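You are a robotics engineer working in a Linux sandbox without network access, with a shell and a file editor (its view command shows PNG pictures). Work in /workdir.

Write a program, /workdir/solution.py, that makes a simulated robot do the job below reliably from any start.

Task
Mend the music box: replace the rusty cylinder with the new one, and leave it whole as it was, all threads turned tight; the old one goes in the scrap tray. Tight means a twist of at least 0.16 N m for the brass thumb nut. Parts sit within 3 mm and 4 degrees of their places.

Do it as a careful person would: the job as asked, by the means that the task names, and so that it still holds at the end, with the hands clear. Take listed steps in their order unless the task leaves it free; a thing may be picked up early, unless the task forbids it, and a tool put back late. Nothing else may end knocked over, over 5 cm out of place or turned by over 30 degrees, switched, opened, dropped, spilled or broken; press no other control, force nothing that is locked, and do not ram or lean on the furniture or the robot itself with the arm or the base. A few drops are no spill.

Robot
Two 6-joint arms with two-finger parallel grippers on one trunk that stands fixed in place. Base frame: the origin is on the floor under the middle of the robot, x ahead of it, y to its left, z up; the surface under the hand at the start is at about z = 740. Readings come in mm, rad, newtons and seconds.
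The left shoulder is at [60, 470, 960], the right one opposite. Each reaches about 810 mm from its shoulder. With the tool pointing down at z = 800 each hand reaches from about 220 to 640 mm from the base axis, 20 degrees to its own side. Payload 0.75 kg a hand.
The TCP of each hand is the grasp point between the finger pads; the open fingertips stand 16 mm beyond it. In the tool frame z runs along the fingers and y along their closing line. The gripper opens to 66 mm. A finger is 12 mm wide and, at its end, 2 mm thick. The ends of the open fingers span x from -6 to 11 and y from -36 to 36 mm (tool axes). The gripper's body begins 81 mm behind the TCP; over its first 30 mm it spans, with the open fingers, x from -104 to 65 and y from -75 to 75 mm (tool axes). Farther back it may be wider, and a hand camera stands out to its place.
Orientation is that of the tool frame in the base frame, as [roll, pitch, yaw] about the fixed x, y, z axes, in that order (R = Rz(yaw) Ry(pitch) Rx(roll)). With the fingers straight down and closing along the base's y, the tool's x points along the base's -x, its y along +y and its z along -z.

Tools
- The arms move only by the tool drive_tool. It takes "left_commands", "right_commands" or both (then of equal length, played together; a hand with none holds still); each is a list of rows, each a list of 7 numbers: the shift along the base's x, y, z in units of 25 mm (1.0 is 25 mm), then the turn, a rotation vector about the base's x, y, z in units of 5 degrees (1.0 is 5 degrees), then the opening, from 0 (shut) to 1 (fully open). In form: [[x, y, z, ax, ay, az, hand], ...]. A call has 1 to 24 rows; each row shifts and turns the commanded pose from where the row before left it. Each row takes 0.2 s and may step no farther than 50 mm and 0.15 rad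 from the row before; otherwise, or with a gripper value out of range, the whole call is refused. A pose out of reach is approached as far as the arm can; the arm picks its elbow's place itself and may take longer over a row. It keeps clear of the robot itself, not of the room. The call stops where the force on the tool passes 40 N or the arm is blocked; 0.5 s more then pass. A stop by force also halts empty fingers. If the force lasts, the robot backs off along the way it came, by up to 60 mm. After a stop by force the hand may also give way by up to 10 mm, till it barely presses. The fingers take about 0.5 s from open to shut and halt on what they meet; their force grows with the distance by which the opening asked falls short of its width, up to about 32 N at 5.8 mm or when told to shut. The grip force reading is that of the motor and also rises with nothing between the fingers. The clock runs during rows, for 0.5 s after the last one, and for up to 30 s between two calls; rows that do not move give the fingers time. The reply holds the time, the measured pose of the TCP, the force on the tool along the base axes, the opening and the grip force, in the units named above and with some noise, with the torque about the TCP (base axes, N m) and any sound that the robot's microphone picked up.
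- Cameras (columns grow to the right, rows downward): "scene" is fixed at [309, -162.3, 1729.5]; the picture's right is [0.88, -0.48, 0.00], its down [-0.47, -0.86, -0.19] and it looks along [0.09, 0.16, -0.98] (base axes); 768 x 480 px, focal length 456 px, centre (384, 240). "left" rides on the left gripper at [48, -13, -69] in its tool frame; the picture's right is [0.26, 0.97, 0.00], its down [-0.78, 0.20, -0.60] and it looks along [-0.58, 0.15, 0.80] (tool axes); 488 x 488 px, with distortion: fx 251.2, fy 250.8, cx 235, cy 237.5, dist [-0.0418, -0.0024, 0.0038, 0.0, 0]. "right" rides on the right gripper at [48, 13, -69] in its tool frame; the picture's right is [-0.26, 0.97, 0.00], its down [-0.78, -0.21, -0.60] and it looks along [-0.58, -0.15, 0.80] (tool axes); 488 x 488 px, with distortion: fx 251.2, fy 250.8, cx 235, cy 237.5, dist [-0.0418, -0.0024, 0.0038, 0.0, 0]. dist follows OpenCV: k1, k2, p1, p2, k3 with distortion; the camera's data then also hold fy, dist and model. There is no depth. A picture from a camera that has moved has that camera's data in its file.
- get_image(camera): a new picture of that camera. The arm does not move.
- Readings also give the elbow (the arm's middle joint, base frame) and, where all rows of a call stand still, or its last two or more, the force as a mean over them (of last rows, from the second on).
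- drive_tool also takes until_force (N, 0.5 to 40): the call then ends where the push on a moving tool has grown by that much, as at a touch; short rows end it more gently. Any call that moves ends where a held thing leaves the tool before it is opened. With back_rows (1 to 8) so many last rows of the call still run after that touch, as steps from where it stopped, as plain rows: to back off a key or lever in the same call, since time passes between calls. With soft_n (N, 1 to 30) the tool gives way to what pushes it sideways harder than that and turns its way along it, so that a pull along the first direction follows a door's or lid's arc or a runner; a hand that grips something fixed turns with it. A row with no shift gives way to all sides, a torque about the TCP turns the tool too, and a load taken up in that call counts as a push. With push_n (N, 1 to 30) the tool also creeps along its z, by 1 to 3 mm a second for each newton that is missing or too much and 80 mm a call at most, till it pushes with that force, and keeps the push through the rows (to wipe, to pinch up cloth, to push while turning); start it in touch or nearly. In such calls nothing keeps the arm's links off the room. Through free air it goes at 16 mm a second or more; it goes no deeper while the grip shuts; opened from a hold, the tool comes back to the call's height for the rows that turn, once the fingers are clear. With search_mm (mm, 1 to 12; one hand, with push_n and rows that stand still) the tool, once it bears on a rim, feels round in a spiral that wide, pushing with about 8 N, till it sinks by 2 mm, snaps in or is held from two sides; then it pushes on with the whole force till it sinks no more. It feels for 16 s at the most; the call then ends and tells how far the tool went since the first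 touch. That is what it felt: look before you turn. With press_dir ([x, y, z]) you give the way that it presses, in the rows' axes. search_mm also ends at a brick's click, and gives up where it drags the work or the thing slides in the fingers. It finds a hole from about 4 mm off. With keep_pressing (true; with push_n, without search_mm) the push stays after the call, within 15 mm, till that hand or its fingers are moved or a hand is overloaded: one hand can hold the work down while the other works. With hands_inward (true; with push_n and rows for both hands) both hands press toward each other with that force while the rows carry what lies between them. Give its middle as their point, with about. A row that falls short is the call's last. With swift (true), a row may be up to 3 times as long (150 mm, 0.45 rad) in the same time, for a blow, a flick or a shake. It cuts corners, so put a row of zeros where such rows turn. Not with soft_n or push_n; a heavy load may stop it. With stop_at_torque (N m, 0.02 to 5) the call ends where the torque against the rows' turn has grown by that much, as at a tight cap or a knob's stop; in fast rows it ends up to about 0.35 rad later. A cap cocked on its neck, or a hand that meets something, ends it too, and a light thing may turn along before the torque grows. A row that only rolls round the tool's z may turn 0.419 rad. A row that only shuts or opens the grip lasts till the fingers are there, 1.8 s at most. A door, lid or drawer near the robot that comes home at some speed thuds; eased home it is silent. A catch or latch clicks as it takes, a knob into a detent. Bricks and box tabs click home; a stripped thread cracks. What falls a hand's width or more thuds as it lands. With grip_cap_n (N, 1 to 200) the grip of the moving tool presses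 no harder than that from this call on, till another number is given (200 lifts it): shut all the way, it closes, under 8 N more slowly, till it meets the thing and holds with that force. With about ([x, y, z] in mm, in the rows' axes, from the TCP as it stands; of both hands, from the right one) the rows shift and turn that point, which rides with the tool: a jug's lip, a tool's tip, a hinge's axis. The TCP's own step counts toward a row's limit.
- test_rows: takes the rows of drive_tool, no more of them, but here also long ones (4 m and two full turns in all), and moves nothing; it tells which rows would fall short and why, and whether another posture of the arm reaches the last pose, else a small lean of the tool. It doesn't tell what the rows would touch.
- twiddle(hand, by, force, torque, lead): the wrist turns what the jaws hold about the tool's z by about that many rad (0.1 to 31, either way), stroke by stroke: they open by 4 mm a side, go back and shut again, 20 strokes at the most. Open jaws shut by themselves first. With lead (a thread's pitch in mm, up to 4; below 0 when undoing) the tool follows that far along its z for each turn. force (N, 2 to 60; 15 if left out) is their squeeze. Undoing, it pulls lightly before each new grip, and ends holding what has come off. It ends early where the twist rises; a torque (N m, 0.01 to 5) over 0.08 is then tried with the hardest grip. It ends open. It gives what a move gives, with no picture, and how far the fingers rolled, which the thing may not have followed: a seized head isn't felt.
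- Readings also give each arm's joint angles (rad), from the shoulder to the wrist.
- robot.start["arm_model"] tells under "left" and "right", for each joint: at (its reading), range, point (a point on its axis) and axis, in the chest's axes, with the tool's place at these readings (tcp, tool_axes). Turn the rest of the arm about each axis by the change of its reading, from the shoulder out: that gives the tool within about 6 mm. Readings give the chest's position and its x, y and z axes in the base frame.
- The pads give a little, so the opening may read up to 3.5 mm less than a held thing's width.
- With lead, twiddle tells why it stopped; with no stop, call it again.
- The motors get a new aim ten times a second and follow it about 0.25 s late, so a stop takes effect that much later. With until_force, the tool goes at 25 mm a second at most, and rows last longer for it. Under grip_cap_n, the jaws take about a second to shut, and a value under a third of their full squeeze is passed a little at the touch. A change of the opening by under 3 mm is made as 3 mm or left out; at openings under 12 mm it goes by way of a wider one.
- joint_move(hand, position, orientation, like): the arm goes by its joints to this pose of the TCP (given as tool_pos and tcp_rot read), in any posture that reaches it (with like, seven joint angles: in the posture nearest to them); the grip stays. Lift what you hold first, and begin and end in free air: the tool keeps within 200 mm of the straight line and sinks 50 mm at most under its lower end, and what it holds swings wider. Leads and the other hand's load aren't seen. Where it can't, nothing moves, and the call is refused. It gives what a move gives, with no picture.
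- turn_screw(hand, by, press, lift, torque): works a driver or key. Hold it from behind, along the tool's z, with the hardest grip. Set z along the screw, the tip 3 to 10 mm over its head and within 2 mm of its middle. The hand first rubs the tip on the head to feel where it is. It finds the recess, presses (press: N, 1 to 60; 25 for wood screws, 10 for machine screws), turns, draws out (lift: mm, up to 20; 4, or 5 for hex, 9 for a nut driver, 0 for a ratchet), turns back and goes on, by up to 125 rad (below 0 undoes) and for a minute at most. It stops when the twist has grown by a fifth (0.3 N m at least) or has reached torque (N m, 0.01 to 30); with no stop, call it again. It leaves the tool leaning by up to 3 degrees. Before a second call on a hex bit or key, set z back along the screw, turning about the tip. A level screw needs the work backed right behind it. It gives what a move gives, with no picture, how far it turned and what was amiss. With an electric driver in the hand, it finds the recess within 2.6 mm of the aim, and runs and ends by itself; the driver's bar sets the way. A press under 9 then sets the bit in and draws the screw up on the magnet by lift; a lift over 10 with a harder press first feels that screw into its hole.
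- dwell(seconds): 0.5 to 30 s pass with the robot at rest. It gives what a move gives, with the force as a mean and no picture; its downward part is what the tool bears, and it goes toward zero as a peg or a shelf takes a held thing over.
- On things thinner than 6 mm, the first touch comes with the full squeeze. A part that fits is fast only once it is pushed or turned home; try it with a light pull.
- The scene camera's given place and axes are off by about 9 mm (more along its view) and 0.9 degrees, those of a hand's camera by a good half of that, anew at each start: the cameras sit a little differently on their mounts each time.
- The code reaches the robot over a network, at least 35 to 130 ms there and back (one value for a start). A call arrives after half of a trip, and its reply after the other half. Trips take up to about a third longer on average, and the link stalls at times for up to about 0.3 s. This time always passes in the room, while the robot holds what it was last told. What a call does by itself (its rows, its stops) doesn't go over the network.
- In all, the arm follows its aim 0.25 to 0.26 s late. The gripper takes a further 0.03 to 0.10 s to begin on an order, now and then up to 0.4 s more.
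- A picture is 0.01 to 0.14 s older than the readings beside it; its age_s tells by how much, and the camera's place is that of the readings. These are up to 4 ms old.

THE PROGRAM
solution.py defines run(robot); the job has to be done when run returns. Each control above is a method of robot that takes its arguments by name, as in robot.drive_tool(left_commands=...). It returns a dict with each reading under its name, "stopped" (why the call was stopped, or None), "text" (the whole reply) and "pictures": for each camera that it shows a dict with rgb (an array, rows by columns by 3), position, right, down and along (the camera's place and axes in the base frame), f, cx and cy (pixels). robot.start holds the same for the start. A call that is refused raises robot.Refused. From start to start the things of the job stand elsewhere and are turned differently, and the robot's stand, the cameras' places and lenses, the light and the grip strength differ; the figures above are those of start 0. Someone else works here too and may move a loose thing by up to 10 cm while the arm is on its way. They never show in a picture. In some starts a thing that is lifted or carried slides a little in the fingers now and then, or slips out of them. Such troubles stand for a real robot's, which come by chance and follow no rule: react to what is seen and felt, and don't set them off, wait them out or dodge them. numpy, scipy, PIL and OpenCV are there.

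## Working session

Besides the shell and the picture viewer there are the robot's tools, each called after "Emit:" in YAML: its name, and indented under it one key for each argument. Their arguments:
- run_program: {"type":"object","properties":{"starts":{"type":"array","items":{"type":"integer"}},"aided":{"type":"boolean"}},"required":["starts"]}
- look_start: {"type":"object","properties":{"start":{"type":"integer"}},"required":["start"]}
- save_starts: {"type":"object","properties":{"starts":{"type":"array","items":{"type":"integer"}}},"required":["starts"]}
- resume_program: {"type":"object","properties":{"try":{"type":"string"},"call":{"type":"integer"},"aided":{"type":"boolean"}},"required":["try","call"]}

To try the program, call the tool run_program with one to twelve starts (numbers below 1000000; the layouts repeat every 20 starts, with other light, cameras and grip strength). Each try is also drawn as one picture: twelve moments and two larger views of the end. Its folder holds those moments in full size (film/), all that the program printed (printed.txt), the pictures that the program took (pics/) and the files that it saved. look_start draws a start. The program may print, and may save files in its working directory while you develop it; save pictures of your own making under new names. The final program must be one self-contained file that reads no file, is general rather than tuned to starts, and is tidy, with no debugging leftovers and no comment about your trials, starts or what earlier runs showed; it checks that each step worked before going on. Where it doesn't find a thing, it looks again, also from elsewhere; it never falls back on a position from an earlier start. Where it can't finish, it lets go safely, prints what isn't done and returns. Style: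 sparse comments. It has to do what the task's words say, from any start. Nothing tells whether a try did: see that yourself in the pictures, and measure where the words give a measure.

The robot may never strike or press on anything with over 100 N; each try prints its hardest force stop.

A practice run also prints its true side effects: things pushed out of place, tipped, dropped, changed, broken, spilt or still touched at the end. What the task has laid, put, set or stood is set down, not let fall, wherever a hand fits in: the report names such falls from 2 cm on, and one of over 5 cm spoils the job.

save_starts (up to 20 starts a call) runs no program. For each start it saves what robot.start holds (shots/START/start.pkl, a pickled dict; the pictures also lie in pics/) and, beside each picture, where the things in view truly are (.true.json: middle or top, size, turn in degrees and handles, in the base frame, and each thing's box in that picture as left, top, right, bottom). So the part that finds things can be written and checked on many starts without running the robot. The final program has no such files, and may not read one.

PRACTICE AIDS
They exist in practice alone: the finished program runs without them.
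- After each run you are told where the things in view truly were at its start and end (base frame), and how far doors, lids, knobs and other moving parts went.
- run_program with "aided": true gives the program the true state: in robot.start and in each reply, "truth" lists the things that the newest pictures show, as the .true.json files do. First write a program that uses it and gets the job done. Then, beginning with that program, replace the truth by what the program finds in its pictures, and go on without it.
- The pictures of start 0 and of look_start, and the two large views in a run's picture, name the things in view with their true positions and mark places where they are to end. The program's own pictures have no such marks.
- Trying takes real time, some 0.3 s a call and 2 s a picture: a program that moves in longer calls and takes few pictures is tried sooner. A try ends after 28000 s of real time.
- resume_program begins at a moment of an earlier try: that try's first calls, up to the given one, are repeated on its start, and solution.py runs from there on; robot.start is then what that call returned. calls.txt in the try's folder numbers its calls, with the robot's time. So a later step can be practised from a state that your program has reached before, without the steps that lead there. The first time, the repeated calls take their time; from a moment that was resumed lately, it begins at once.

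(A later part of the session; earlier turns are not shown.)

```bash
cd /workdir && cat src/e_bench.py
```

```text
# A way to hold a part: the tool's pose in the part's axes, the width held, the opening to go round it,
# and how the closing pads will turn the part.
Grip = collections.namedtuple('Grip', 'cost tool width opening skew', defaults=[Pose()])


class Part:
    """A loose thing. It lies by itself or rides with a carrier: a hand or another part."""

    def __init__(self, name, shape, period, seat=None, rests=(Pose(),), loose=(0, 1, 0)):
        """period: the yaw after which it looks the same; loose: how it can turn between the pads."""
        self.name, self.shape, self.period, self.seat, self.rests = name, shape, period, seat, rests
        self.loose = np.r_[1, 0, 1, loose]
        self.lever = np.abs(shape.skin[:, 0]).max()
        self.middle = (shape.skin[:, 2].min() + shape.skin[:, 2].max()) / 2 * UP
        self.carrier = self.local = self.grip = None
        self.lost, self.least_share = False, 0.33

    @property
    def pose(self):
        return self.carrier.pose * self.local if self.carrier else self.local

    @property
    def as_held(self):
        return self.grip._replace(cost=0, tool=self.local.inv())

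    def set(self, pose, carrier=None):
        self.carrier, self.local = carrier, carrier.pose.inv() * pose if carrier else pose

    def spread(self, size, play=0.0):
        """Freedom to shift by size on its support, and by play off it."""
        turns = np.array([play * (self.shape is not CYLINDER), play, size]) / max(self.lever, 25)
        return np.r_[size, size, play, turns]

    def apart(self, a, b):
        if not self.period:
            return np.linalg.norm(a([0 * UP, 2 * self.middle]) - b([0 * UP, 2 * self.middle]), axis=1).max()
        return np.linalg.norm(a(self.shape.skin) - b(self.shape.skin), axis=1).max()


def backed(pose, distance):
    return pose * Pose((0, 0, -distance))


def colours(views, points):
    return np.vstack([view.sample(uv)[view.sees(uv)] for view in views for uv in [view.project(points)]])


def drum_hue(views, pose):
    """About 0.2 for rust and 0.6 for brass."""
    c = colours(views, pose(list(itertools.product(range(-28, 39, 6), (-6, 0, 6), [0]))))
    return np.median(np.arctan2(c[:, 1] - c[:, 2], c[:, 0] - c[:, 2])) if len(c) else np.pi


class Bench:
    """What is known of the things on the board, and how the hands get about among them."""

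    def __init__(self, robot):
        self.cell = Cell(robot)
        self.case = Part('case', CASE, 2 * np.pi)
        self.cover = Part('cover', COVER, np.pi, COVER_SEAT, loose=(1, 1, 1))
        self.bridge = Part('bridge', BRIDGE, np.pi, BRIDGE_SEAT, BRIDGE_RESTS)
        self.nuts = [Part('thumb nut', NUT, 0, seat, NUT_RESTS, (0, 0, 0)) for seat in NUT_SEATS]
        self.old, self.new = [Part(f'{age} cylinder', CYLINDER, 2 * np.pi, CYLINDER_SEAT, [LYING])
                              for age in ('rusty', 'new')]
        self.tray = Part('scrap tray', TRAY, np.pi)
        self.parts = [self.case, self.cover, self.bridge, *self.nuts, self.old, self.new, self.tray]
        self.overviews, self.bad_spots, self.busy = [], [], None

    def others(self, *without):
        return [(p.shape, p.pose) for p in self.parts if p.local and not p.lost and p not in without]

    def things(self, *without):
        return [(FITTINGS, Pose()), (BACKDROP, Pose()), (TRUNK, self.cell.base)] + self.others(*without)

    def group(self, part):
        """The part with all that moves along with it."""
        root = self.case if part.carrier is self.case else part
        return [p for p in self.parts if root in (p, p.carrier)]

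    def held(self, arm):
        return next((p for p in self.parts if p.carrier is arm), None)

    def nearest_arm(self, point):
        return min(self.cell.arms, key=lambda arm: np.linalg.norm(arm.foot - point[:2]))

    def fit(self, part, views, guess, spread, frame=None):
        along = [p for p in self.group(part) if p is not part and part in (self.case, self.cover)]
        things = [(p.shape, guess * part.pose.inv() * p.pose) for p in along] + self.others(part, *along)
        frame = frame or flat(*guess(part.middle), guess.yaw)
        return Fit(views, part.shape, guess, spread, things + [(FITTINGS, Pose())], frame)

    def floor(self, part, point):
        """The level on which a part would lie there: table, board or tray."""
        if part.seat and self.tray.local and np.all(np.abs(self.tray.pose.inv()(point)[:2]) < (92, 52)):
            return MAT_Z + TRAY_FLOOR
        return ground(point)

    def guesses(self, part, views, centre, radius):
        """Level poses in which a part might lie near centre: on the board, on the case or in its seat."""
        others, box = self.others(*self.group(part)), (centre[:2] - radius, centre[:2] + radius)
        levels, floor, guesses = [0], self.floor(part, centre), []
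        if part is self.cover:
            levels = [0, COVER_SEAT.p[2]] if self.case.local else [COVER_SEAT.p[2]]
        if part.seat and self.case.local and CASE.distance(self.case.pose.inv()([centre]))[0] < radius + 30:
            levels += CASE_LEVELS if part is not self.cover else ()
            seat = self.case.pose * part.seat.raised(6.5 * (part in self.nuts))
            guesses += [seat] if np.abs(seat.p - centre)[:2].max() < radius + 15 else []
        for level in levels:
            found = scan(views, part.shape, [rest.raised(floor + level) for rest in part.rests], *box, part.period,
                         others)[:12]
            found += [guess * flat(0, 0, 0, np.pi) for guess in found[:2] if part.period > np.pi]
            guesses += [guess.raised(self.floor(part, guess.p) - floor) for guess in found
                        if not level or not self.case.local or clearance([(part.shape, guess)], others) < 4]
        if part is self.new:
            guesses += [flat(*cradle, yaw) for cradle in CRADLES for yaw in (-np.pi / 2, np.pi / 2)
                        if np.abs(cradle - centre)[:2].max() < radius + 15]
        return [guess for guess in guesses if clearance([(part.shape, guess)], others) > -7]

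    def search_askew(self, part, views, centre, radius, hints):
        """Matches for a part that leans on something. As they are free to turn, they count for a little less."""
        things, fits = self.things(part), []

        def gap(pose):
            return min(clearance([(part.shape, pose)], things), headroom([(part.shape, pose)]))

        found = scan(views[-1:], part.shape, [pose.raised(MAT_Z) for pose in LEANING[part.shape]],
                     centre[:2] - radius, centre[:2] + radius, part.period, self.others(part), 4)
        found = [guess for guess in found[:50] if abs(gap(guess)) < 16][:10]
        for guess in [*hints, *found, *(guess * flat(0, 0, 0, np.pi) for guess in found[:3] if part.period > np.pi)]:
            sight = unit(views[-1].pose.p - guess(part.middle))
            across = unit(np.cross(sight, guess.R[:, 0]))
            fit = self.fit(part, views, guess, (5, 5, 12, 0.15 * (part.shape is not CYLINDER), 0.12, 0.05),
                           Pose(guess(part.middle), np.c_[np.cross(across, sight), across, sight]))
            fit.share -= 0.05
            fits += [fit] if abs(gap(fit.pose)) < 7 else []
        return fits

    def search(self, part, views, centre, radius, hints=()):
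        """Matches for a part near centre, the best first, one for each place."""
        def merit(fit):
            return fit.share * min(fit.count / (0.45 * len(part.shape.points)), 1)

        guesses = self.guesses(part, views, centre, radius) if views else []
        fits = [self.fit(part, views, guess, part.spread(5)) for guess in guesses]
        if views and part.local and part.shape in LEANING and all(merit(f) < 0.47 for f in fits):
            hints = [*hints, *(fit.pose for fit in sorted(fits, key=merit)[-2:])]
            fits += self.search_askew(part, views, centre, min(radius, 130), hints)
        if part.shape is CYLINDER:
            fits = [f for f in fits if abs(drum_hue(views, f.pose) - (0.07 if part is self.old else 0.77)) < 0.35]
        taken, matches = [pose(part.middle) for shape, pose in self.others(part) if shape is part.shape], []
        for fit in sorted(fits, key=merit, reverse=True):
            if all(np.linalg.norm(fit.pose(part.middle) - point) > 18 for point in taken):
                taken.append(fit.pose(part.middle))
                matches.append(fit)
        return matches

    def accept(self, part, fit, least):
        if fit.share < least or fit.count < 40:
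            return False
        pose = fit.pose
        if part.local and part.period == np.pi and pose.R[:, 0] @ part.pose.R[:, 0] < 0:
            pose = pose * flat(0, 0, 0, np.pi)
        if part.carrier is self.case:
            under = pose * part.local.inv()
            self.case.set(flat(*under.p[:2], self.case.pose.p[2], under.yaw))
        part.set(pose, part.carrier)
        part.lost = False
        return True

    def look_at(self, arm, point, distance, turn=0.0, slant=-0.2):
        """Takes a picture in which the point lies clear of the fingers."""
        held = self.held(arm)
        movers = [(hand_shape(round(FULL_OPEN)), Pose())] + ([(held.shape, held.local)] if held else [])
        leans = sorted(np.arange(-0.2, 0.7, 0.16), key=lambda lean: abs(lean - slant))
        for more, swing, lean in itertools.product((0, 40, 80), (turn, turn / 2), leans):
            tool = hand_down((0, 0, 0), arm.bearing(point) + swing, lean)
            tool.p = point - (distance + more) * unit(tool.R @ (-0.25, 0, 1)) - tool(arm.mount().p)
            tool.p[2] = max(tool.p[2], 815 if self.case.local and not (held or self.cover.lost) else 905)
            if arm.stretch(tool) < 570 and arm.joints_for(tool) is not None and clearance(
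                    [(shape, tool * at) for shape, at in movers], self.things(held)) > 18:
                arm.grip = 0.0 if held else 1.0
                self.travel(arm, tool)
                return [arm.look()]
        return []

    def examine(self, arm, part, fit):
        """Looks at a match from above and from two sides. Gives the best match there with the pictures."""
        views = []
        for turn, slant in ((0, -0.2), (1.1, 0.28), (-1.1, 0.28)):
            point = fit.pose(part.middle)
            views += self.look_at(arm, point, 130 + 0.6 * part.lever, turn, slant)
            fit = next(iter(self.search(part, views, point, 26, [fit.pose])), None)
            if fit is None or fit.share < 0.27:
                return []
        askew = self.fit(part, views, fit.pose, part.spread(6, 10))
        askew = self.fit(part, views, askew.pose, part.spread(3, 4))
        askew.share -= 0.07
        return [(askew if askew.share > fit.share and fit.share < 0.45 else fit, views)]

    def find(self, arm, part, centre, radius, views=()):
        """Searches near centre, then all over the board, asking less as it goes on. Gives close pictures."""
        views, tried, matches = list(views), [], []
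        board = sorted(itertools.product((-90, 90), range(-350, 560, 180), [MAT_Z]),
                       key=lambda place: np.linalg.norm(place - centre))
        places = [(centre, None)] * bool(views) + [(centre + (dx, dy, 0), turn) for dx, dy, turn in (
            (0, 0, 0), (40, -60, 0.6), (40, 60, -0.6), (-80, 0, 0))] + [(np.array(place), 0) for place in board]
        for n, (place, turn) in enumerate(places):
            if turn is not None:
                arm = arm if self.held(arm) or n < 4 else self.handiest(place)
                views = views[-1:] + self.look_at(arm, place, 230 + 0.6 * part.lever, turn)
            least = max((0.41 if part.period else 0.45) - 0.025 * n, 0.33)
            for fit in self.search(part, views, place, max(radius, min(50 * n, 180)))[:3]:
                point = fit.pose(part.middle)
                if fit.share > 0.3 and all(np.linalg.norm(point - other) > 20 for other in tried):
                    tried.append(point)
                    matches += self.examine(arm if self.held(arm) else self.handiest(point), part, fit)
                for match, close in sorted(matches, key=lambda item: -item[0].share):
                    if self.accept(part, match, least):
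                        return close
        raise Failed(f'the {part.name} is not to be found')

    def handiest(self, point):
        """The hand at work, unless the point lies too far from it."""
        if self.busy and np.linalg.norm(self.busy.foot - point[:2]) < 600:
            return self.busy
        return self.nearest_arm(point)

    def track(self, arm, part, size=4.0, view=None):
        """Looks at a resting part, or at the case it sits in. Tells how far off it was thought to be."""
        part = part if part is self.cover else part.carrier or part
        view, before = view or arm.look(), part.pose
        fit = self.fit(part, [view], before, part.spread(size)).temper(part.spread(0.4))
        if fit.share < 0.4:
            wide = self.fit(part, [view], before, part.spread(14))
            fit = wide if wide.share > fit.share + 0.06 else fit
        if self.accept(part, fit, part.least_share - 0.07 * (self.held(arm) is self.cover)):
            return part.apart(part.pose, before)
        self.find(arm, part, before(part.middle) * (1, 1, 0) + MAT_Z * UP, 120, [view])
        if part.apart(part.pose, fit.pose) < 2:
            part.least_share = max(fit.share - 0.05, 0.15)
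        return np.inf

    def feel(self, arm):
        part = self.held(arm)
        if part and arm.opening < part.grip.width - 5:
            part.set(part.pose)
            part.lost = True
            raise Failed(f'the {part.name} has slipped from the fingers')

    def inspect(self, arm, view):
        """Finds how the held part sits in the fingers."""
        self.feel(arm)
        part = self.held(arm)
        fit = self.fit(part, [view], part.pose, part.loose * (2, 0, 3, 0.02, 0.05, 0.05), view.tool)
        fit.temper((0.6, 0, 4.0, 0.005, 0.008, 0.008))
        if fit.share < 0.45:
            spread = part.loose * (8, 0, 8, 0.05, 0, 0.15) + (0, 0, 0, 0, 0.3, 0)
            wide = self.fit(part, [view], part.pose, spread, view.tool)
            fit = wide if wide.share > fit.share + 0.05 else fit
        if fit.share > 0.25:
            part.set(fit.pose, arm)

    def route(self, arm, stops, q, movers):
        """The least gap on straight ways from joints q through these poses."""
        things, least = self.things(self.held(arm)), 40.0
        for stop in stops:
            a, goal = arm.true_chain(q)[0], arm.joints_for(stop)
            n = int(max(np.linalg.norm(stop.p - a.p) / 15, np.abs(goal - q).max() / 0.12)) + 2
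            for t in np.linspace(0, 1, n):
                tool = Pose(a.p + t * (stop.p - a.p), arm.true_chain(q + t * (goal - q))[0].R)
                placed = [(shape, tool * at) for shape, at in movers]
                least = min(least, clearance(placed, things, 20), headroom(placed))
            q = goal
        return least

    def travel(self, arm, goal):
        """Goes to a pose by the lowest way that keeps the hand and its load clear of everything."""
        if arm.joints_for(goal) is None:
            raise Failed(f'the {arm.name} hand cannot reach its work')
        if self.busy not in (None, arm):
            self.retire(self.busy)
        part, start, self.busy = self.held(arm), arm.pose, arm
        movers = [(hand_shape(round(max(arm.opening, arm.grip * FULL_OPEN))), Pose())]
        movers += [(part.shape, part.local)] if part else []
        stops = [goal]
        if self.route(arm, stops, arm.q, movers) < 12:
            for level in np.arange(max(start.p[2], goal.p[2]), 1050, 12):
                stops = [self.above(arm, start, level), self.above(arm, goal, level), goal]
                if self.route(arm, stops[1:2], arm.joints_for(stops[0]), movers) > 14:
                    break
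        for stop in stops:
            if np.abs(stop.minus(arm.pose) / [3, 3, 3, 0.02, 0.02, 0.02]).max() > 1:
                stopped = arm.move(stop, step=20.0 if part else 30.0)
                self.feel(arm)
                if stopped:
                    raise Failed(f'the {arm.name} hand was stopped on its way')

    def above(self, arm, pose, level):
        """The pose lifted to a level, and drawn in as far as the arm's reach asks."""
        pose = pose.raised(level - pose.p[2])
        for _ in range(40):
            if arm.stretch(pose) < 594 and arm.joints_for(pose) is not None:
                return pose
            pose = pose.moved(np.r_[unit(arm.foot - pose.p[:2]) * (4 if arm.stretch(pose) > 400 else -4), 0])
        raise Failed(f'the {arm.name} hand finds no way')

    def retire(self, arm):
        arm.grip = 1.0
        self.travel(arm, self.cell.base * hand_down((300, 330 if arm is self.cell.left else -330, 1000), 0))

    def effort(self, arm, part, pose, grip, room=0):
        """What speaks against a grip on a part at a pose: a stretched arm, or other things close to the hand."""
        tool = pose * grip.tool
        hand = [(hand_shape(round(grip.opening + room)), tool)]
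        in_reach = max(arm.stretch(tool.raised(50)), arm.stretch(backed(tool, 30))) < 597
        q = arm.joints_for(tool) if in_reach and headroom(hand) > 0.5 else None
        if q is None:
            return np.inf
        along = [p for p in self.group(part) if p is not part]
        things = [(p.shape, pose * part.pose.inv() * p.pose) for p in along] + self.things(part, *along)
        gap = min(clearance(hand, things, 8), headroom(hand))
        cramp = np.maximum(0.25 - np.minimum(q - arm.limits[:, 0], arm.limits[:, 1] - q), 0).sum()
        cramp += 3 * max(0.4 - q[4], 0)
        return (max(arm.stretch(tool) - 540, 0) / 25) ** 2 + max(6 - gap, 0) ** 2 / 6 + 14 * max(-gap, 0) + 10 * cramp

    def best_grip(self, arm, part, grips, poses, room=0):
        """The grip that costs least at all these poses of the part, with its cost."""
        least, best = np.inf, grips[0]
        for grip in sorted(grips, key=lambda grip: grip.cost):
            if grip.cost < least:
                cost = grip.cost + sum(self.effort(arm, part, pose, grip, room) for pose in poses)
                least, best = min((least, best), (cost, grip), key=lambda item: item[0])
        return least, best

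    def reach_for(self, arm, part, grips, then=()):
        """Puts the open fingers round a part, looking again on the way. then: poses it is to be brought to."""
        tilt, blocked = part.pose.tilt, 0
        for _ in range(6):
            cost, grip = self.best_grip(arm, part, grips, [part.pose, *then])
            if cost > 100 or blocked > 2 or abs(part.pose.tilt - tilt) > 0.25:
                break
            arm.grip, part.grip = 1.0, grip
            self.travel(arm, self.within_reach(arm, part.pose * grip.tool, 60))
            if self.track(arm, part) > 10:
                continue
            arm.grip = grip.opening / FULL_OPEN
            arm.move(backed(part.pose * grip.tool, 26), step=12.0)
            if self.track(arm, part, 2.0) > 5:
                continue
            roomy = self.effort(arm, part, part.pose, grip) < 5
            if self.approach(arm, part.pose * grip.tool, 13.0 if roomy else 24.0):
                return
            arm.move(backed(part.pose * grip.tool, 30), step=6.0)
            alike = [g.width == grip.width and np.abs(g.tool.R - grip.tool.R).max() < 0.15 for g in grips]
            grips, blocked = [g._replace(cost=g.cost + 8 * same) for g, same in zip(grips, alike)], blocked + 1
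        raise Failed(f'the {arm.name} hand does not get round the {part.name}')

    def within_reach(self, arm, tool, distance):
        return self.above(arm, backed(tool, distance), backed(tool, distance).p[2])

    def close(self, arm, part):
        arm.set_grip(0)
        if abs(arm.opening - part.grip.width) > 3:
            arm.rest()
        return abs(arm.opening - part.grip.width) < 3

    def back_off(self, arm, opening):
        arm.set_grip(opening)
        arm.move(self.within_reach(arm, arm.pose, 35), step=12.0)
        arm.grip = 1.0
        arm.move(self.within_reach(arm, arm.pose, 25))

    def let_go(self, arm, part, pose=None, carrier=None):
        part.set(pose or part.pose, carrier)
        self.back_off(arm, part.grip.opening)

    def pick(self, arm, part, grips, then=(), rise=25):
        for _ in range(4):
            self.reach_for(arm, part, grips, then)
            if self.close(arm, part):
                off = (arm.pose.inv() * part.pose * part.grip.tool).minus(Pose())
                part.set(arm.pose * Pose().moved(off * part.loose) * part.grip.skew * part.grip.tool.inv(), arm)
                self.inspect(arm, arm.look())
                return self.lift(arm, rise)
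            self.back_off(arm, max(part.grip.opening, arm.opening + 6))
        raise Failed(f'the fingers do not close on the {part.name}')

    def lift(self, arm, rise):
        start, part = arm.pose, self.held(arm)
        for height, step in ((min(rise, 16), 3.0), (rise, 12.0)):
            if start.p[2] + height > arm.pose.p[2] + 4:
                stopped = arm.move(self.above(arm, start, start.p[2] + height), step=step)
                self.feel(arm)
                if stopped:
                    arm.move(start, step=3.0)
                    self.let_go(arm, part)
                    raise Failed(f'the {part.name} does not come free')

    def creep(self, arm, goal, way=-UP, push=3.5, guided=1.0, beyond=4.0, play=0 * UP):
        """Goes on to a pose in short steps, till something holds the hand back by push. Tells how far is left.

        On the last, guided stretch it steers only along the direction play."""
        friction, force, left = [0.0], 0.0, (goal.p - arm.pose.p) @ way
        for _ in range(60):
            if force > push or left < -beyond:
                break
            e = goal.minus(arm.pose) - np.r_[left * way, 0, 0, 0]
            step = 0.6 * e * (np.abs(e) > [0.3, 0.3, 0.3, 0.009, 0.009, 0.003]) * (force < 2.5)
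            if left <= guided:
                step = np.r_[step[:3] @ play * play, 0, 0, 0]
            stopped = arm.nudge(step + np.r_[np.clip(left / 3, 1.2, 2.5) * way, 0, 0, 0])
            self.feel(arm)
            left, before = (goal.p - arm.pose.p) @ way, left
            if stopped:
                return left
            force = -arm.force @ way - max(np.median(friction[-5:]), 0)
            if before - left > 0.8 and force < push + 3:
                friction.append(-arm.force @ way)
                force = 0.0
        if force > 2:
            arm.nudge(np.r_[(1 - force) / 2.2 * way, 0, 0, 0])
        return left

    def approach(self, arm, goal, distance=9.0):
        """Brings the open fingers the last way to a pose; tells whether nothing was in their way."""
        return (arm.move(backed(goal, distance), step=4.0) is None
                and self.creep(arm, goal, goal.R[:, 2], 6.0, 0.0, -0.9) < 1.5)

    def clutter(self, points):
        """The share of these points at which the first pictures do not show plain wood."""
        c = colours(self.overviews, points)
        plain = (c[:, 0] > 1.08 * c[:, 2]) & (c[:, 1] > c[:, 2]) | (c[:, 1] > 240)
        return 1 - plain.sum() / max(len(c), len(points) / 2)

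    def free_spot(self, part, near, turns, holds, keep_free=(), rest=None):
        """A roomy place near a point where each (arm, grips) can get at the part. What rolls stays off the edges."""
        things, skin = self.things(part) + self.bad_spots + list(keep_free), part.shape.skin
        rest = rest or part.rests[0]
        hand = hand_shape(round(part.grip.opening + 14)), rest.raised(MAT_Z) * part.local.inv()
        rest = rest.raised(max(1 - headroom([hand]), 0))
        taken = np.vstack([pose(shape.skin) for shape, pose in things])
        taken = cKDTree(taken[taken[:, 2] < MAT_Z + rest(skin)[:, 2].max() + 12, :2])
        outline = skin[::len(skin) // 40]
        ranked = []
        for x, y, turn in itertools.product(range(-170, 171, 12), range(-400, 600, 12), turns):
            if all(230 < np.hypot(*(arm.foot - (x, y))) < 570 for arm, _ in holds):
                spot = flat(x, y, ground((x, y)), part.pose.yaw + turn) * rest
                out = off_mat(spot(outline))
                if out.max() < -10 or (part is self.cover and out.min() > 12):
                    room = min(taken.query(spot(outline)[:, :2], distance_upper_bound=40)[0].min(),
                               np.abs(out).min() + 18)
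                    cost = np.hypot(*(near[:2] - (x, y))) + 30 * abs(turn) + 0.3 * max(40 - room, 0) ** 2
                    cost += max(off_mat(spot.p) + 80, 0) * {CYLINDER: 3, NUT: 1}.get(part.shape, 0)
                    ranked += [(cost, spot)] if room > 8 else []
        best = (np.inf, None)
        for cost, spot in sorted(ranked, key=lambda item: item[0]):
            cost += 1000 * self.clutter(spot(outline * (1.1, 1.1, 0))) if off_mat(spot.p) > 0 else 0
            if cost < best[0] and clearance([(part.shape, spot)], things) > 6:
                efforts = [self.best_grip(arm, part, grips, [spot], 14)[0] for arm, grips in holds]
                if efforts[0] < 60:
                    best = min(best, (cost + 40 * sum(efforts), spot), key=lambda item: item[0])
        if best[1] is None:
            raise Failed(f'there is no room to put the {part.name} down')
        return best[1]

    def put(self, arm, part, spot):
        """Sets the held part down, lets go and looks where it has come to rest."""
        self.travel(arm, spot.raised(25) * part.local.inv())
        self.inspect(arm, arm.look())
        tool = spot * part.local.inv()
        doubt = min(6 + 6 * sum(shape is part.shape for shape, _ in self.bad_spots), 18)
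        reached = arm.joints_for(tool.raised(doubt + 3)) is not None
        if reached:
            arm.move(tool.raised(doubt + 3), step=4.0)
        if not reached or self.creep(arm, tool) > doubt:
            self.bad_spots.append((part.shape, spot))
            self.lift(arm, 25)
            raise Failed(f'something is in the way of the {part.name}')
        part.set(spot.moved(part.pose.minus(spot) * (1, 1, 0, 0, 0, 1)))
        self.let_go(arm, part)
        if spot.tilt < 0.05:
            self.track(arm, part)
        else:
            self.find(arm, part, spot.p, 60, [arm.look()])

    def seat(self, arm, part, entry, clear, rest=0.0, yaw=0.0):
        """Lowers the held part onto its seat in the case. It enters at height entry and comes to rest at rest."""
        def goal(height, trial=(0, 0, 0)):
            seat = flat(*trial[:2], height) * part.seat * flat(0, 0, 0, yaw + trial[2] / part.lever)
            return self.case.pose * seat * part.local.inv()

        def check(size):
            view = arm.look()
            self.inspect(arm, view)
            return self.track(arm, self.case, size, view) < 6

        for trial in 1.1 * np.vstack([np.zeros((2, 3)), np.kron(np.eye(3)[[1, 0, 2]], [[1], [-1]])]):
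            if np.linalg.norm((goal(0).p - arm.pose.p)[:2]) > 8:
                self.travel(arm, goal(clear))
                if not check(4.0):
                    continue
            arm.move(goal(entry + 13, trial), step=5.0)
            if check(2.0):
                play = self.case.pose.R[:, 0] * (part.shape is CYLINDER)
                left = self.creep(arm, goal(rest, trial), push=7.0, guided=entry - rest + 0.6, play=play)
                if left < 1.4 + (entry - rest) / 8:
                    return
                self.lift(arm, entry + 22 - rest - left)
        raise Failed(f'the {part.name} does not go into its place')

    def install(self, arm, part, entry, clear):
        """Seats the held part, lets go and looks whether it lies in its place."""
        self.seat(arm, part, entry, clear)
        self.let_go(arm, part, self.case.pose * part.seat, self.case)
        views, case = [arm.look()], self.case
        self.accept(case, self.fit(case, views, case.pose, case.spread(2)).temper(case.spread(0.4)), 0.36)
        fit = self.fit(part, views, part.pose, part.spread(3, 4)).temper(part.spread(0.5, 0.3) + (1.5, 0, 0, 0, 0, 0))
        if fit.share < 0.3 or part.apart(fit.pose, part.pose) > 2.2:
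            part.set(fit.pose)
            self.find(arm, part, part.pose.p, 40, views)
            if part.apart(part.pose, case.pose * part.seat) > 2.2:
                raise Failed(f'the {part.name} does not lie in its place')
            part.set(case.pose * part.seat, case)
```

```bash
cd /workdir && cat src/f_job.py
```

```text
NUT_GRIP = (0, 0, 29.5)
NUT_GRIPS = [Grip(cost, hand_down(NUT_GRIP, heading), 24.8, opening)
             for cost, opening in ((0, 36), (3, 30)) for heading in np.arange(12) * np.pi / 6]
AXLE_GRIPS = [Grip(0, hand_down((x, 0, 10), heading), 5.6, 18) for x, heading in ((51, np.pi), (-53, 0))]
MOST_LEAN = 0.72
MOST_STRETCH = 577.0
STROKE = 5.3
LIFT = 11.5
TWIST_WANTED, TWIST_ENOUGH = 0.22, 0.185


def cylinder_grips(shifts=(0, -10, 10, -20, 20)):
    return [Grip(cost + abs(x) / 10, hand_down((2 + x, 0, 11), heading), 25.4, opening)
            for cost, opening in ((0, 38), (3, 31)) for x in shifts for heading in (0, np.pi)]


def bridge_grips(leans=(0,), skews=(0,)):
    return [Grip(5 * abs(lean) + 60 * abs(skew),
                 backed(hand_down((0, 0, 19.5), heading, lean) * Pose(R=rot([skew, 0, 0])), 9.0), 11.4, 30)
            for heading, lean, skew in itertools.product((0, np.pi), leans, skews)]


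def quarter_turns(pose):
    return np.round(np.arctan2(*pose.R[2, 1:]) * 2 / np.pi)


def beam_grips(pose):
    """Grips across a fallen bridge's beam from the side that is up, also shifted or leaning to keep clear."""
    quarter, grips = quarter_turns(pose), []
    width, extra = 8.2 if quarter % 2 else 11.4, 22 * (quarter != 0)
    skews = (0, -0.22, 0.22) if quarter else (0, -0.22, 0.22, -0.44, 0.44)
    for x, lean, skew, depth, (cost, room), heading in itertools.product(
            (0, -12, 12, -24, 24), (0, -0.2, 0.2, -0.4, 0.4), skews, (9, 12, 14), ((0, 18), (3, 9)), (0, np.pi)):
        beam = Pose((x, 0, 19.4), rot([-quarter * np.pi / 2, 0, 0])) * hand_down((0, 0, 0), heading, lean)
        tool = backed(beam * Pose(R=rot([skew, 0, 0])), depth)
        cost += extra + abs(x) / 2.5 + 5 * abs(lean) + 25 * abs(skew) + depth - 9
        grips.append(Grip(cost, tool, width, width + room, backed(beam, depth).inv() * tool))
    return grips


def foot_grips(pose):
    """Grips along one foot of an overturned bridge. Those that let the hand turn it farthest come first."""
    quarter, grips = quarter_turns(pose), []
    rolls = {0: [], 1: [(0, 1.24), (18, 1.9), (19, 1.57)], 2: [(0, 2.7), (0, -2.7), (4, np.pi)]}[abs(quarter)]
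    for (cost, roll), depth, x, heading in itertools.product(rolls, (9, 13), (-70.5, 70.5), (-np.pi / 2, np.pi / 2)):
        foot = Pose((x, 0, 2.4), rot([-np.sign(quarter) * roll, 0, 0])) * hand_down((0, 0, 0), heading)
        grips.append(Grip(cost + depth - 9, foot * Pose((-3.5, 0, -depth)), 46.8, 60))
    return grips


def fallen_nut_grips(tilt):
    """Grips across the head or stem of a nut tipped about its y axis. Leaning ones let the hand turn it farther."""
    grips = []
    for (cost, height, width, opening), lean, depth, heading in itertools.product(
            ((0, 21.4, 24.8, 36), (3, 21.4, 24.8, 30), (2, 7.0, 14.3, 23)),
            (MOST_LEAN, 0.6, 0.4, 0.2, 0, -0.35, -0.65), (8, 12), (0, np.pi)):
        if height > 16 or tilt - lean > 1.55:
            cost += 30 * (max(tilt - lean, MOST_LEAN) - max(tilt - MOST_LEAN, MOST_LEAN)) + abs(lean) + (depth - 8) / 2
            tool = Pose(height * UP, rot([0, lean - tilt, 0])) * hand_down(depth * UP, heading) * Pose((-2.5, 0, 0))
            grips.append(Grip(cost, tool, width, opening))
    return grips


CASE_TOOLS = [CYLINDER_SEAT * cylinder_grips()[0].tool] + [seat * hand_down(NUT_GRIP, 0) for seat in NUT_SEATS]


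class Job(Bench):
    def __init__(self, robot):
        super().__init__(robot)
        self.arm, self.helper = self.cell.arms
        self.course, self.way = [], []

    def steps(self):
        first, second = self.nuts
        return [('find the music box, the new cylinder and the tray', self.survey),
                ('take the cover off', self.take_cover_off),
                ('draw the case within reach', self.draw_near),
                ('undo the first thumb nut', lambda: self.unscrew(first)),
                ('undo the second thumb nut', lambda: self.unscrew(second)),
                ('take the bridge off', self.take_bridge_off),
                ('put the rusty cylinder in the scrap tray', self.scrap_old),
                ('fit the new cylinder', self.fit_new),
                ('fit the bridge', self.fit_bridge),
                ('tighten the first thumb nut', lambda: self.screw_on(first)),
                ('tighten the second thumb nut', lambda: self.screw_on(second)),
                ('slide the case back', self.slide_back),
                ('put the cover on', self.fit_cover),
                ('take the hands away', lambda: self.retire(self.busy))]

    def attempt(self, step):
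        """Does a step. After a mishap it frees the hands, finds what has fallen and starts the step over."""
        for tries_left in range(5, -1, -1):
            try:
                self.free_hands()
                for part in self.parts:
                    if part.lost:
                        below = part.pose(part.middle) * (1, 1, 0) + MAT_Z * UP
                        self.find(self.handiest(below), part, below, 130)
                return step()
            except Exception as mishap:
                if not tries_left:
                    raise Failed(str(mishap)) from mishap
                print(f'Starting the step over: {mishap}')

    def free_hands(self):
        for arm in self.cell.arms:
            self.feel(arm)
            if self.held(arm):
                self.park(self.held(arm), arm.pose.p)
            elif arm.grip < 1:
                self.back_off(arm, max(arm.opening + 12 * (arm.grip == 0), 30))

    def give_up(self):
        """Puts down what is held, at the worst straight below the hand, and takes the hands away."""
        for again in range(3):
                for arm in filter(self.held, self.cell.arms if again else ()):
                    self.creep(arm, arm.pose.raised(TABLE_Z - arm.pose.p[2]))
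                    self.held(arm).set(self.held(arm).pose)
                self.free_hands()
                return self.busy and self.retire(self.busy)

    def survey(self):
        self.overviews = self.overviews or self.cell.locate()
        self.find(self.helper, self.tray, np.array([0, -230, MAT_Z]), 220)
        self.find(self.helper, self.new, np.array([-40, -230, MAT_Z]), 220, [self.helper.view])
        views = self.find(self.arm, self.cover, np.array([20, 100, MAT_Z + 100]), 200)
        under = self.cover.pose * COVER_SEAT.inv()
        fits = [self.fit(self.case, views, flat(*under.p[:2], MAT_Z, under.yaw + turn), self.case.spread(1.5))
                for turn in (0, np.pi)]
        self.case.set(max(fits, key=lambda f: f.share).pose)
        for part in (self.cover, self.bridge, self.old, *self.nuts):
            part.set(self.case.pose * part.seat, self.case)
        self.plan()

    def stretch_at(self, pose):
        """How far the arm has to stretch for the work on a case that stands at this pose."""
        return max(self.arm.stretch(pose * tool) for tool in CASE_TOOLS)

    def plan(self):
        """Chooses a course that brings the case within reach. Drawn straight across its length, it would tip."""
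        home, things = self.case.pose, self.things(*self.group(self.case), self.cover)
        room = min(12, clearance([(CASE, home)], things) - 0.5)
        inward = unit(np.r_[self.arm.foot - home.p[:2], 0])

        def strain(shift):
            stretch = self.stretch_at(home.moved(shift))
            return (max(stretch - 550, 0) / 4) ** 2 + 30 * max(stretch + 9 - MOST_STRETCH, 0) ** 2

        def toil(legs):
            askew = np.maximum(np.abs(unit(legs) @ home.R[:, 1]) - 0.72, 0) + np.maximum(0.72 - unit(legs) @ inward, 0)
            return np.linalg.norm(legs, axis=-1) * 0.5 + (40 + 1000 * askew) * legs.any(-1)

        def passing(a, b):
            return [home.moved(shift) for shift in np.linspace(b, a, int(np.linalg.norm(b - a) / 12) + 2)]

        def clear(a, b):
            return all(off_mat(pose(CASE.skin)).max() < 0 and clearance([(CASE, pose)], things, 20) > room
                       for pose in passing(a, b))

        ends = np.array(list(itertools.product(range(-200, 57, 8), range(-40, 265, 8), [0])))
        corners = [home.R @ (along, along * slant, 0)
                   for along in range(-144, 145, 24) for slant in (0, -0.15, 0.15, -0.3, 0.3, -0.5, 0.5) if along]
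        corners = [0 * UP] + [corner for corner in corners if unit(corner) @ inward > -0.1 and clear(0 * UP, corner)]
        costs = np.array([toil(corner) + toil(ends - corner) for corner in corners]) + [strain(end) for end in ends]
        for i, j in zip(*np.unravel_index(np.argsort(costs, axis=None), costs.shape)):
            corner, end = corners[i], ends[j]
            if np.all(corner == end) or clear(corner, end):
                self.course = [home, home.moved(corner), home.moved(end)]
                self.way = [(CASE, pose) for pose in (passing(corner, end) + passing(0 * UP, corner))[::2] + [home]]
                return

    def fetch(self, arm, part, grips, then=(), rise=25):
        """Picks a part up. If it lies out of this hand's reach, the other one first puts it between them."""
        if part.shape is not CYLINDER:
            self.stand_up(part, grips)
        elif not part.carrier:
            self.unhem(part, grips)
        other = self.helper if arm is self.arm else self.arm
        if self.nearest_arm(part.pose.p) is other and self.best_grip(arm, part, grips, [part.pose])[0] > 8:
            self.pick(other, part, grips, rise=rise)
            holds = [(other, [part.as_held]), (arm, grips[:2])]
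            between = (arm.foot + other.foot) / 2 + (255, 0)
            self.put(other, part, self.free_spot(part, between, np.pi / 8 * np.arange(-6, 7), holds))
        self.pick(arm, part, grips, then, rise)

    def roll_to_suit(self, arm, cylinder, grips):
        """A cylinder looks the same however it is rolled: takes it to be rolled as suits the hand. Tells the cost."""
        roll = np.arctan2(cylinder.pose.R[2, 1], cylinder.pose.R[2, 2])
        poses = [cylinder.pose * Pose(R=rot([angle - roll, 0, 0])) for angle in (0, -0.3, 0.3, -0.56, 0.56)]
        costs = [6 * pose.tilt + self.best_grip(arm, cylinder, grips, [pose])[0] for pose in poses]
        cylinder.set(poses[np.argmin(costs)])
        return min(costs)

    def unhem(self, cylinder, grips):
        """If a cylinder lies hard against something, takes it into the open by its axle."""
        arm = self.nearest_arm(cylinder.pose.p)
        if self.roll_to_suit(arm, cylinder, AXLE_GRIPS) + 35 < self.roll_to_suit(arm, cylinder, grips):
            self.roll_to_suit(arm, cylinder, AXLE_GRIPS)
            self.pick(arm, cylinder, AXLE_GRIPS)
            self.park(cylinder, cylinder.pose.p)

    def fallen_grips(self, part):
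        if part is self.bridge:
            return foot_grips(part.pose) + beam_grips(part.pose)
        tilt = part.pose.tilt
        if 0.3 < tilt < 2.9:
            part.set(Pose(part.pose.p, rot(np.arctan2(*part.pose.R[1::-1, 2]) * UP) @ rot([0, tilt, 0])))
            spins = [(10 * abs(spin), spin) for spin in (0, -0.3, 0.3, -0.55, 0.55)]
        else:
            spins = [(0, spin) for spin in np.arange(8) * np.pi / 4]
        return [grip._replace(cost=grip.cost + cost, tool=flat(0, 0, 0, spin) * grip.tool)
                for grip in fallen_nut_grips(tilt) for cost, spin in spins]

    def best_arm(self, part, grips):
        """The least cost at which a hand can take a part, and that hand."""
        return min(((self.best_grip(arm, part, grips, [part.pose])[0] + 4 * (arm is self.helper), arm)
                    for arm in self.cell.arms), key=lambda item: item[0])

    def stand_up(self, part, usual_grips):
        """Sets a fallen nut or bridge upright and in the clear, in as many goes as the wrist needs."""
        for goes in range(6):
            upright = part.pose.tilt < (0.1 if part is self.bridge else 0.3)
            if part.carrier or upright and (goes or self.best_arm(part, usual_grips)[0] < 12):
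                return
            grips = self.fallen_grips(part)
            self.pick(self.best_arm(part, grips)[1], part, grips)
            self.park(part, part.pose.p)
        raise Failed(f'the fallen {part.name} does not stand up')

    def knob_grips(self):
        out = self.arm.bearing(self.case.pose.p) - self.case.pose.yaw
        return [Grip(6 * lean + abs(turn), backed(hand_down((0, 0, 87.7), out + turn, lean), 3.3), 20.0, 46)
                for lean in (0, 0.12, 0.24, 0.36, 0.48) for turn in (0, -0.5, 0.5)]

    def park(self, part, near):
        """Puts a held part aside, out of the way of the work to come."""
        arm, keep_free = part.carrier, [(hand_shape(50), self.course[-1] * CASE_TOOLS[0])]
        turns, rest, holds = 0.4 * np.arange(-4, 5) if part.period else [0], None, []
        if part is self.cover:
            near, keep_free = np.array([20, MAT_CENTRE[1] + MAT_HALF[1] + 70]), keep_free + self.way
        elif part is self.bridge and part.local.tilt < 2.2:
            roll = np.arctan2(*-part.local.R[2, 1:])
            part.grip = part.grip._replace(opening=part.grip.width + 8)
            turns = np.pi / 6 * np.arange(-5, 7)
            rest = tipped(BRIDGE, roll - np.sign(roll) * MOST_LEAN)
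            if rest.tilt > 0.7:
                side = tipped(BRIDGE, np.sign(roll) * ON_ITS_SIDE)
                rest = max(rest, side, key=lambda pose: pose.tilt)
                holds = [(arm, [grip._replace(tool=rest.inv() * side * grip.tool) for grip in foot_grips(side)[:4]])]
        elif part in self.nuts and part.local.tilt < 2.9:
            part.local = part.local * flat(0, 0, 0, np.arctan2(*part.local.R[2, 1::-1]))
            turns = np.pi / 6 * np.arange(-5, 7)
            rest = tipped(NUT, pitch=max(np.pi - part.local.tilt - MOST_LEAN, 0))
            if rest.tilt > 0.3:
                next_grips = fallen_nut_grips(rest.tilt)[:2]
                holds = [(arm, [grip._replace(tool=grip.tool.moved(25 * rest.R[2])) for grip in next_grips])]
        self.put(arm, part, self.free_spot(part, near, turns, [(arm, [part.as_held])] + holds, keep_free, rest))

    def take_cover_off(self):
        self.pick(self.arm, self.cover, self.knob_grips(), rise=80 if self.cover.carrier else 40)
        self.plan()
        self.park(self.cover, None)

    def slide_case(self, course):
        """Draws the case over the board by its bridge, along what is left of a course."""
        arm, case, goal = self.arm, self.case, course[-1]
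        for _ in range(3):
            left = np.linalg.norm(goal.p - case.pose.p)
            stops = [stop for stop in course[1:] if np.linalg.norm(goal.p - stop.p) < left - 18]
            if not stops:
                return
            grips = bridge_grips((0, 0.15, -0.15, 0.3, -0.3, 0.45, -0.45), (0, 0.07, -0.07, 0.14, -0.14))
            self.reach_for(arm, self.bridge, grips, [stop * BRIDGE_SEAT for stop in stops])
            if self.close(arm, self.bridge):
                level, width = arm.pose.p[2], arm.opening
                for stop in stops:
                    if not self.draw(stop, level, width):
                        break
                arm.relax()
            self.let_go(arm, self.bridge, carrier=case)
            self.track(arm, case)
        if np.linalg.norm(goal.p - case.pose.p) > 30:
            raise Failed('the case does not slide')

    def draw_near(self):
        self.slide_case(self.course)
        if self.stretch_at(self.case.pose) > MOST_STRETCH:
            passed = self.course[:-1]
            self.plan()
            self.course = passed + self.course[1:]
            raise Failed('the case is still out of reach')

    def slide_back(self):
        """The cover can go on even if the case stays where it is."""
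        try:
            self.attempt(lambda: self.slide_case(self.course[::-1]))
        except Failed as reason:
            print(f'Not done: slide the case back ({reason}).')

    def draw(self, goal, level, width):
        """The hand bears half the weight, so that the board stays put, and leads sideways, where the arm is soft."""
        arm, case, board = self.arm, self.case, Pose()
        way = unit(goal.p - case.pose.p)
        for _ in range(90):
            before, left = arm.pose, goal.p - case.pose.p
            out = unit(np.r_[before.p[:2] - arm.foot, 0])
            axes = np.array([out, np.cross(UP, out), UP]).T
            if left @ out * np.sign(way @ out) < min(1.0, 4 - np.linalg.norm(left) / 2):
                return True
            off = left - left @ way * way
            aim, pull = unit(off + min(left @ way + 8, 35) * way) @ axes, -arm.force @ axes
            lead = (6.5 * aim + np.clip(0.15 * off @ axes, -2, 2) + LIFT * UP - pull) * (0, 2.2, 0.2)
            lead[2] = min(lead[2], level + 3.5 - before.p[2])
            step = aim * min(np.linalg.norm(left), 8) * (abs(lead[1]) < 7 and lead[2] < 1.2)
            turn = np.clip(0.3 * wrap(goal.yaw - case.pose.yaw), -0.012, 0.012) * step.any()
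            stopped = arm.nudge(np.r_[axes @ (step + lead), 0, 0, turn * (abs(arm.get('torque')[2]) < 0.2)])
            moved = (arm.pose.p - before.p) * (1, 1, 0)
            if stopped or abs(arm.opening - width) > 1.3 or np.linalg.norm(board.p) > 14:
                break
            if np.linalg.norm(moved) > 1:
                view = arm.snap()
                shift = self.cell.follow_board(arm, view, moved)
                board = shift * board
                if off_mat(self.cover.pose.p) > 0:
                    self.cover.set(shift * self.cover.pose)
                case.set(shift * case.pose.moved(moved))
                if not self.accept(case, self.fit(case, [arm.look(view)], case.pose, case.spread(4)), 0.3):
                    break
        return False

    def wrist_at(self, point, angle):
        """The upright tool at a point, turned so that the last joint stands at this angle."""
        tool = hand_down(point, self.arm.bearing(point))
        q = self.arm.joints_for(tool)
        if q is None:
            raise Failed('a thumb nut is out of reach')
        return hand_down(point, self.arm.bearing(point) + angle - q[5])

    def on_stud(self, nut):
        """Whether a nut is on its stud. If so, it goes with the case."""
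        off = (self.case.pose * nut.seat).inv() * nut.pose
        if np.linalg.norm(off.p[:2]) > 3 or abs(off.p[2] - 3) > 5.5 or off.tilt > 0.25:
            return False
        nut.set(self.case.pose * nut.seat.raised(off.p[2]), self.case)
        return True

    def reach_for_stud(self, nut, angle):
        tool = nut.pose.inv() * self.wrist_at(nut.pose(NUT_GRIP), angle)
        self.reach_for(self.arm, nut, [NUT_GRIPS[0]._replace(tool=tool)])

    def regrip(self, nut, angle):
        """Lets go of a nut on its stud, winds the wrist back above it and takes it again. Tells how high it stands."""
        arm = self.arm
        arm.set_grip(NUT_GRIPS[0].opening)
        arm.move(arm.pose.raised(19), step=8.0)
        if abs(angle - arm.q[5]) > 0.05:
            arm.roll(angle - arm.q[5])
        self.track(arm, self.case, 1.5)
        fit = self.fit(nut, [arm.view], nut.pose, (0.5, 0.5, 2.0, 0, 0, 0))
        nut.local = nut.local.raised(0.5 * (fit.pose.p[2] - nut.pose.p[2]))
        tool = self.wrist_at(nut.pose(NUT_GRIP), angle)
        if np.linalg.norm((tool.p - arm.pose.p)[:2]) > 12 or not self.approach(arm, tool):
            arm.move(arm.pose.raised(19), step=8.0)
            self.reach_for_stud(nut, angle)
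        if not self.close(arm, nut):
            nut.set(nut.pose)
            nut.lost = True
            raise Failed('the fingers do not close on a thumb nut')
        return nut.local.p[2] - nut.seat.p[2]

    def comes_off(self):
        """Tries the held nut with a light pull."""
        arm, start = self.arm, self.arm.pose
        arm.move(start.raised(1.5))
        for _ in range(8):
            if arm.force[2] < -7.5:
                break
            if arm.pose.p[2] > start.p[2] + 4:
                return True
            arm.nudge(np.r_[1.5 * UP, 0, 0, 0])
        arm.relax()
        return False

    def unscrew(self, nut):
        if self.on_stud(nut):
            self.turn_off(nut)
        else:
            self.fetch(self.arm, nut, NUT_GRIPS)
        self.park(nut, self.case.pose(nut.seat.p) + (0, 140, 0))

    def turn_off(self, nut):
        arm = self.arm
        self.reach_for_stud(nut, -STROKE / 2)
        for _ in range(14):
            height = self.regrip(nut, -STROKE / 2)
            arm.roll(STROKE)
            nut.local = nut.seat.raised(min(height + STROKE / 2 / np.pi, 6.5))
            between_pads = Pose(arm.pose.inv()(nut.pose.p) * (1, 0, 1), NUT_GRIPS[0].tool.R)
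            if height > 4.9 and self.comes_off():
                nut.set(arm.pose * between_pads, arm)
                return self.lift(arm, 20)
        raise Failed('a thumb nut does not come off')

    def take_bridge_off(self):
        self.fetch(self.arm, self.bridge, bridge_grips(), rise=30)
        self.park(self.bridge, self.case.pose.p + (0, 140, 0))

    def scrap_old(self):
        arm, old = self.helper, self.old
        self.fetch(arm, old, cylinder_grips([0]) if old.carrier else cylinder_grips(), rise=40)
        for _ in range(3):
            self.travel(arm, self.within_reach(arm, self.tray_spot() * old.local.inv(), 70))
            if self.track(arm, self.tray) < 10:
                break
        self.put(arm, old, self.tray_spot())
        self.track(arm, self.tray, view=arm.view)
        if np.any(np.abs((self.tray.pose.inv() * old.pose)([(-58, 0, 0), (58, 0, 0)])) > (94, 54, 26)):
            raise Failed('the rusty cylinder does not lie in the tray')

    def tray_spot(self):
        tray, old = self.tray.pose, self.old
        beds = [tray * flat(x, y, TRAY_FLOOR, yaw) * LYING * Pose(R=rot([roll, 0, 0]))
                for x, y, yaw, roll in itertools.product((0, -15, 15), (0, -12, 12), (0, np.pi), (0, -0.3, 0.3))]
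        return min(beds, key=lambda bed: self.effort(self.helper, old, bed, old.as_held) + 15 * bed.tilt
                   + np.linalg.norm(bed.p[:2] - tray.p[:2]) / 10 + 0.1 * abs(wrap(bed.yaw - old.pose.yaw)))

    def fit_new(self):
        self.fetch(self.arm, self.new, cylinder_grips(), [self.case.pose * CYLINDER_SEAT])
        self.install(self.arm, self.new, 19, 45)

    def fit_bridge(self):
        self.fetch(self.arm, self.bridge, bridge_grips(), [self.case.pose * BRIDGE_SEAT])
        self.install(self.arm, self.bridge, 13, 30)

    def start_nut(self, nut):
        """Sets a nut on its stud and gives it a first turn, till it holds against a light pull."""
        arm = self.arm
        self.fetch(arm, nut, NUT_GRIPS)
        for _ in range(4):
            tool = self.wrist_at((self.case.pose * nut.seat)(NUT_GRIP), STROKE / 2)
            self.seat(arm, nut, 8, 30, 6.5, (tool * nut.local).yaw - self.case.pose.yaw)
            if nut.local.tilt < np.pi - 0.1:
                self.lift(arm, 20)
                raise Failed('a thumb nut sits askew in the fingers')
            arm.nudge(np.r_[-1.5 * UP, 0, 0, 0])
            arm.roll(-STROKE, stop_at_torque=0.12)
            self.feel(arm)
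            if not self.comes_off():
                return nut.set(self.case.pose * nut.seat.raised(5.7), self.case)
            self.lift(arm, 20)
        raise Failed('a thumb nut does not take on its thread')

    def twist(self):
        readings = [self.arm.get('torque')[2]]
        for _ in range(2):
            self.arm.rest(1)
            readings.append(self.arm.get('torque')[2])
        return np.mean(readings)

    def tighten(self, idle):
        """Turns the held nut on in small steps till it is tight or the pads slip. Tells the twist reached."""
        arm, twists = self.arm, [0.0]
        start = arm.pose
        for _ in range(20):
            arm.roll(-0.05)
            twists.append(self.twist() - idle)
            if np.mean(twists[-2:]) > TWIST_WANTED or np.linalg.norm((arm.pose.p - start.p)[:2]) > 2.0:
                break
        return np.convolve(twists, [0.5, 0.5], 'valid').max()

    def screw_on(self, nut):
        arm, idle, stops, least = self.arm, [0.03], 0, TWIST_WANTED
        if self.on_stud(nut) and nut.local.p[2] < nut.seat.p[2] + 4.5:
            self.reach_for_stud(nut, STROKE / 2)
        else:
            if nut.carrier:
                self.unscrew(nut)
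            self.start_nut(nut)
        for _ in range(18):
            height = self.regrip(nut, STROKE / 2)
            low = height < 2.1
            if stops and low:
                twist = self.tighten(max(np.median(idle), 0.02))
                if twist > least:
                    return self.let_go(arm, nut, carrier=self.case)
                stops, least = (stops, max(least - 0.02, TWIST_ENOUGH)) if twist > 0.06 else (0, least)
                continue
            if stops > 2:
                self.unscrew(nut)
                raise Failed('a thumb nut binds on its thread')
            start = arm.q[5]
            stops = stops + 1 if arm.roll(-STROKE, 0.13 if low else 0.4, stop_at_torque=0.08) else 0
            nut.local = nut.seat.raised(max(height - (start - arm.q[5]) / 2 / np.pi, 0))
            if not (low or stops):
                idle.append(self.twist())
        raise Failed('a thumb nut does not turn tight')

    def fit_cover(self):
        self.pick(self.arm, self.cover, self.knob_grips(), [self.case.pose * COVER_SEAT])
        self.install(self.arm, self.cover, 6.2, 80)


def run(robot):
    job = Job(robot)
    steps = job.steps()
    for done, (_, step) in enumerate(steps):
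        try:
            job.attempt(step)
        except Failed as reason:
            job.give_up()
            print(f'Gave up: {reason}. Not done: {"; ".join(what for what, _ in steps[done:])}.')
            return
    print('The music box is mended and the rusty cylinder is in the scrap tray.')
```

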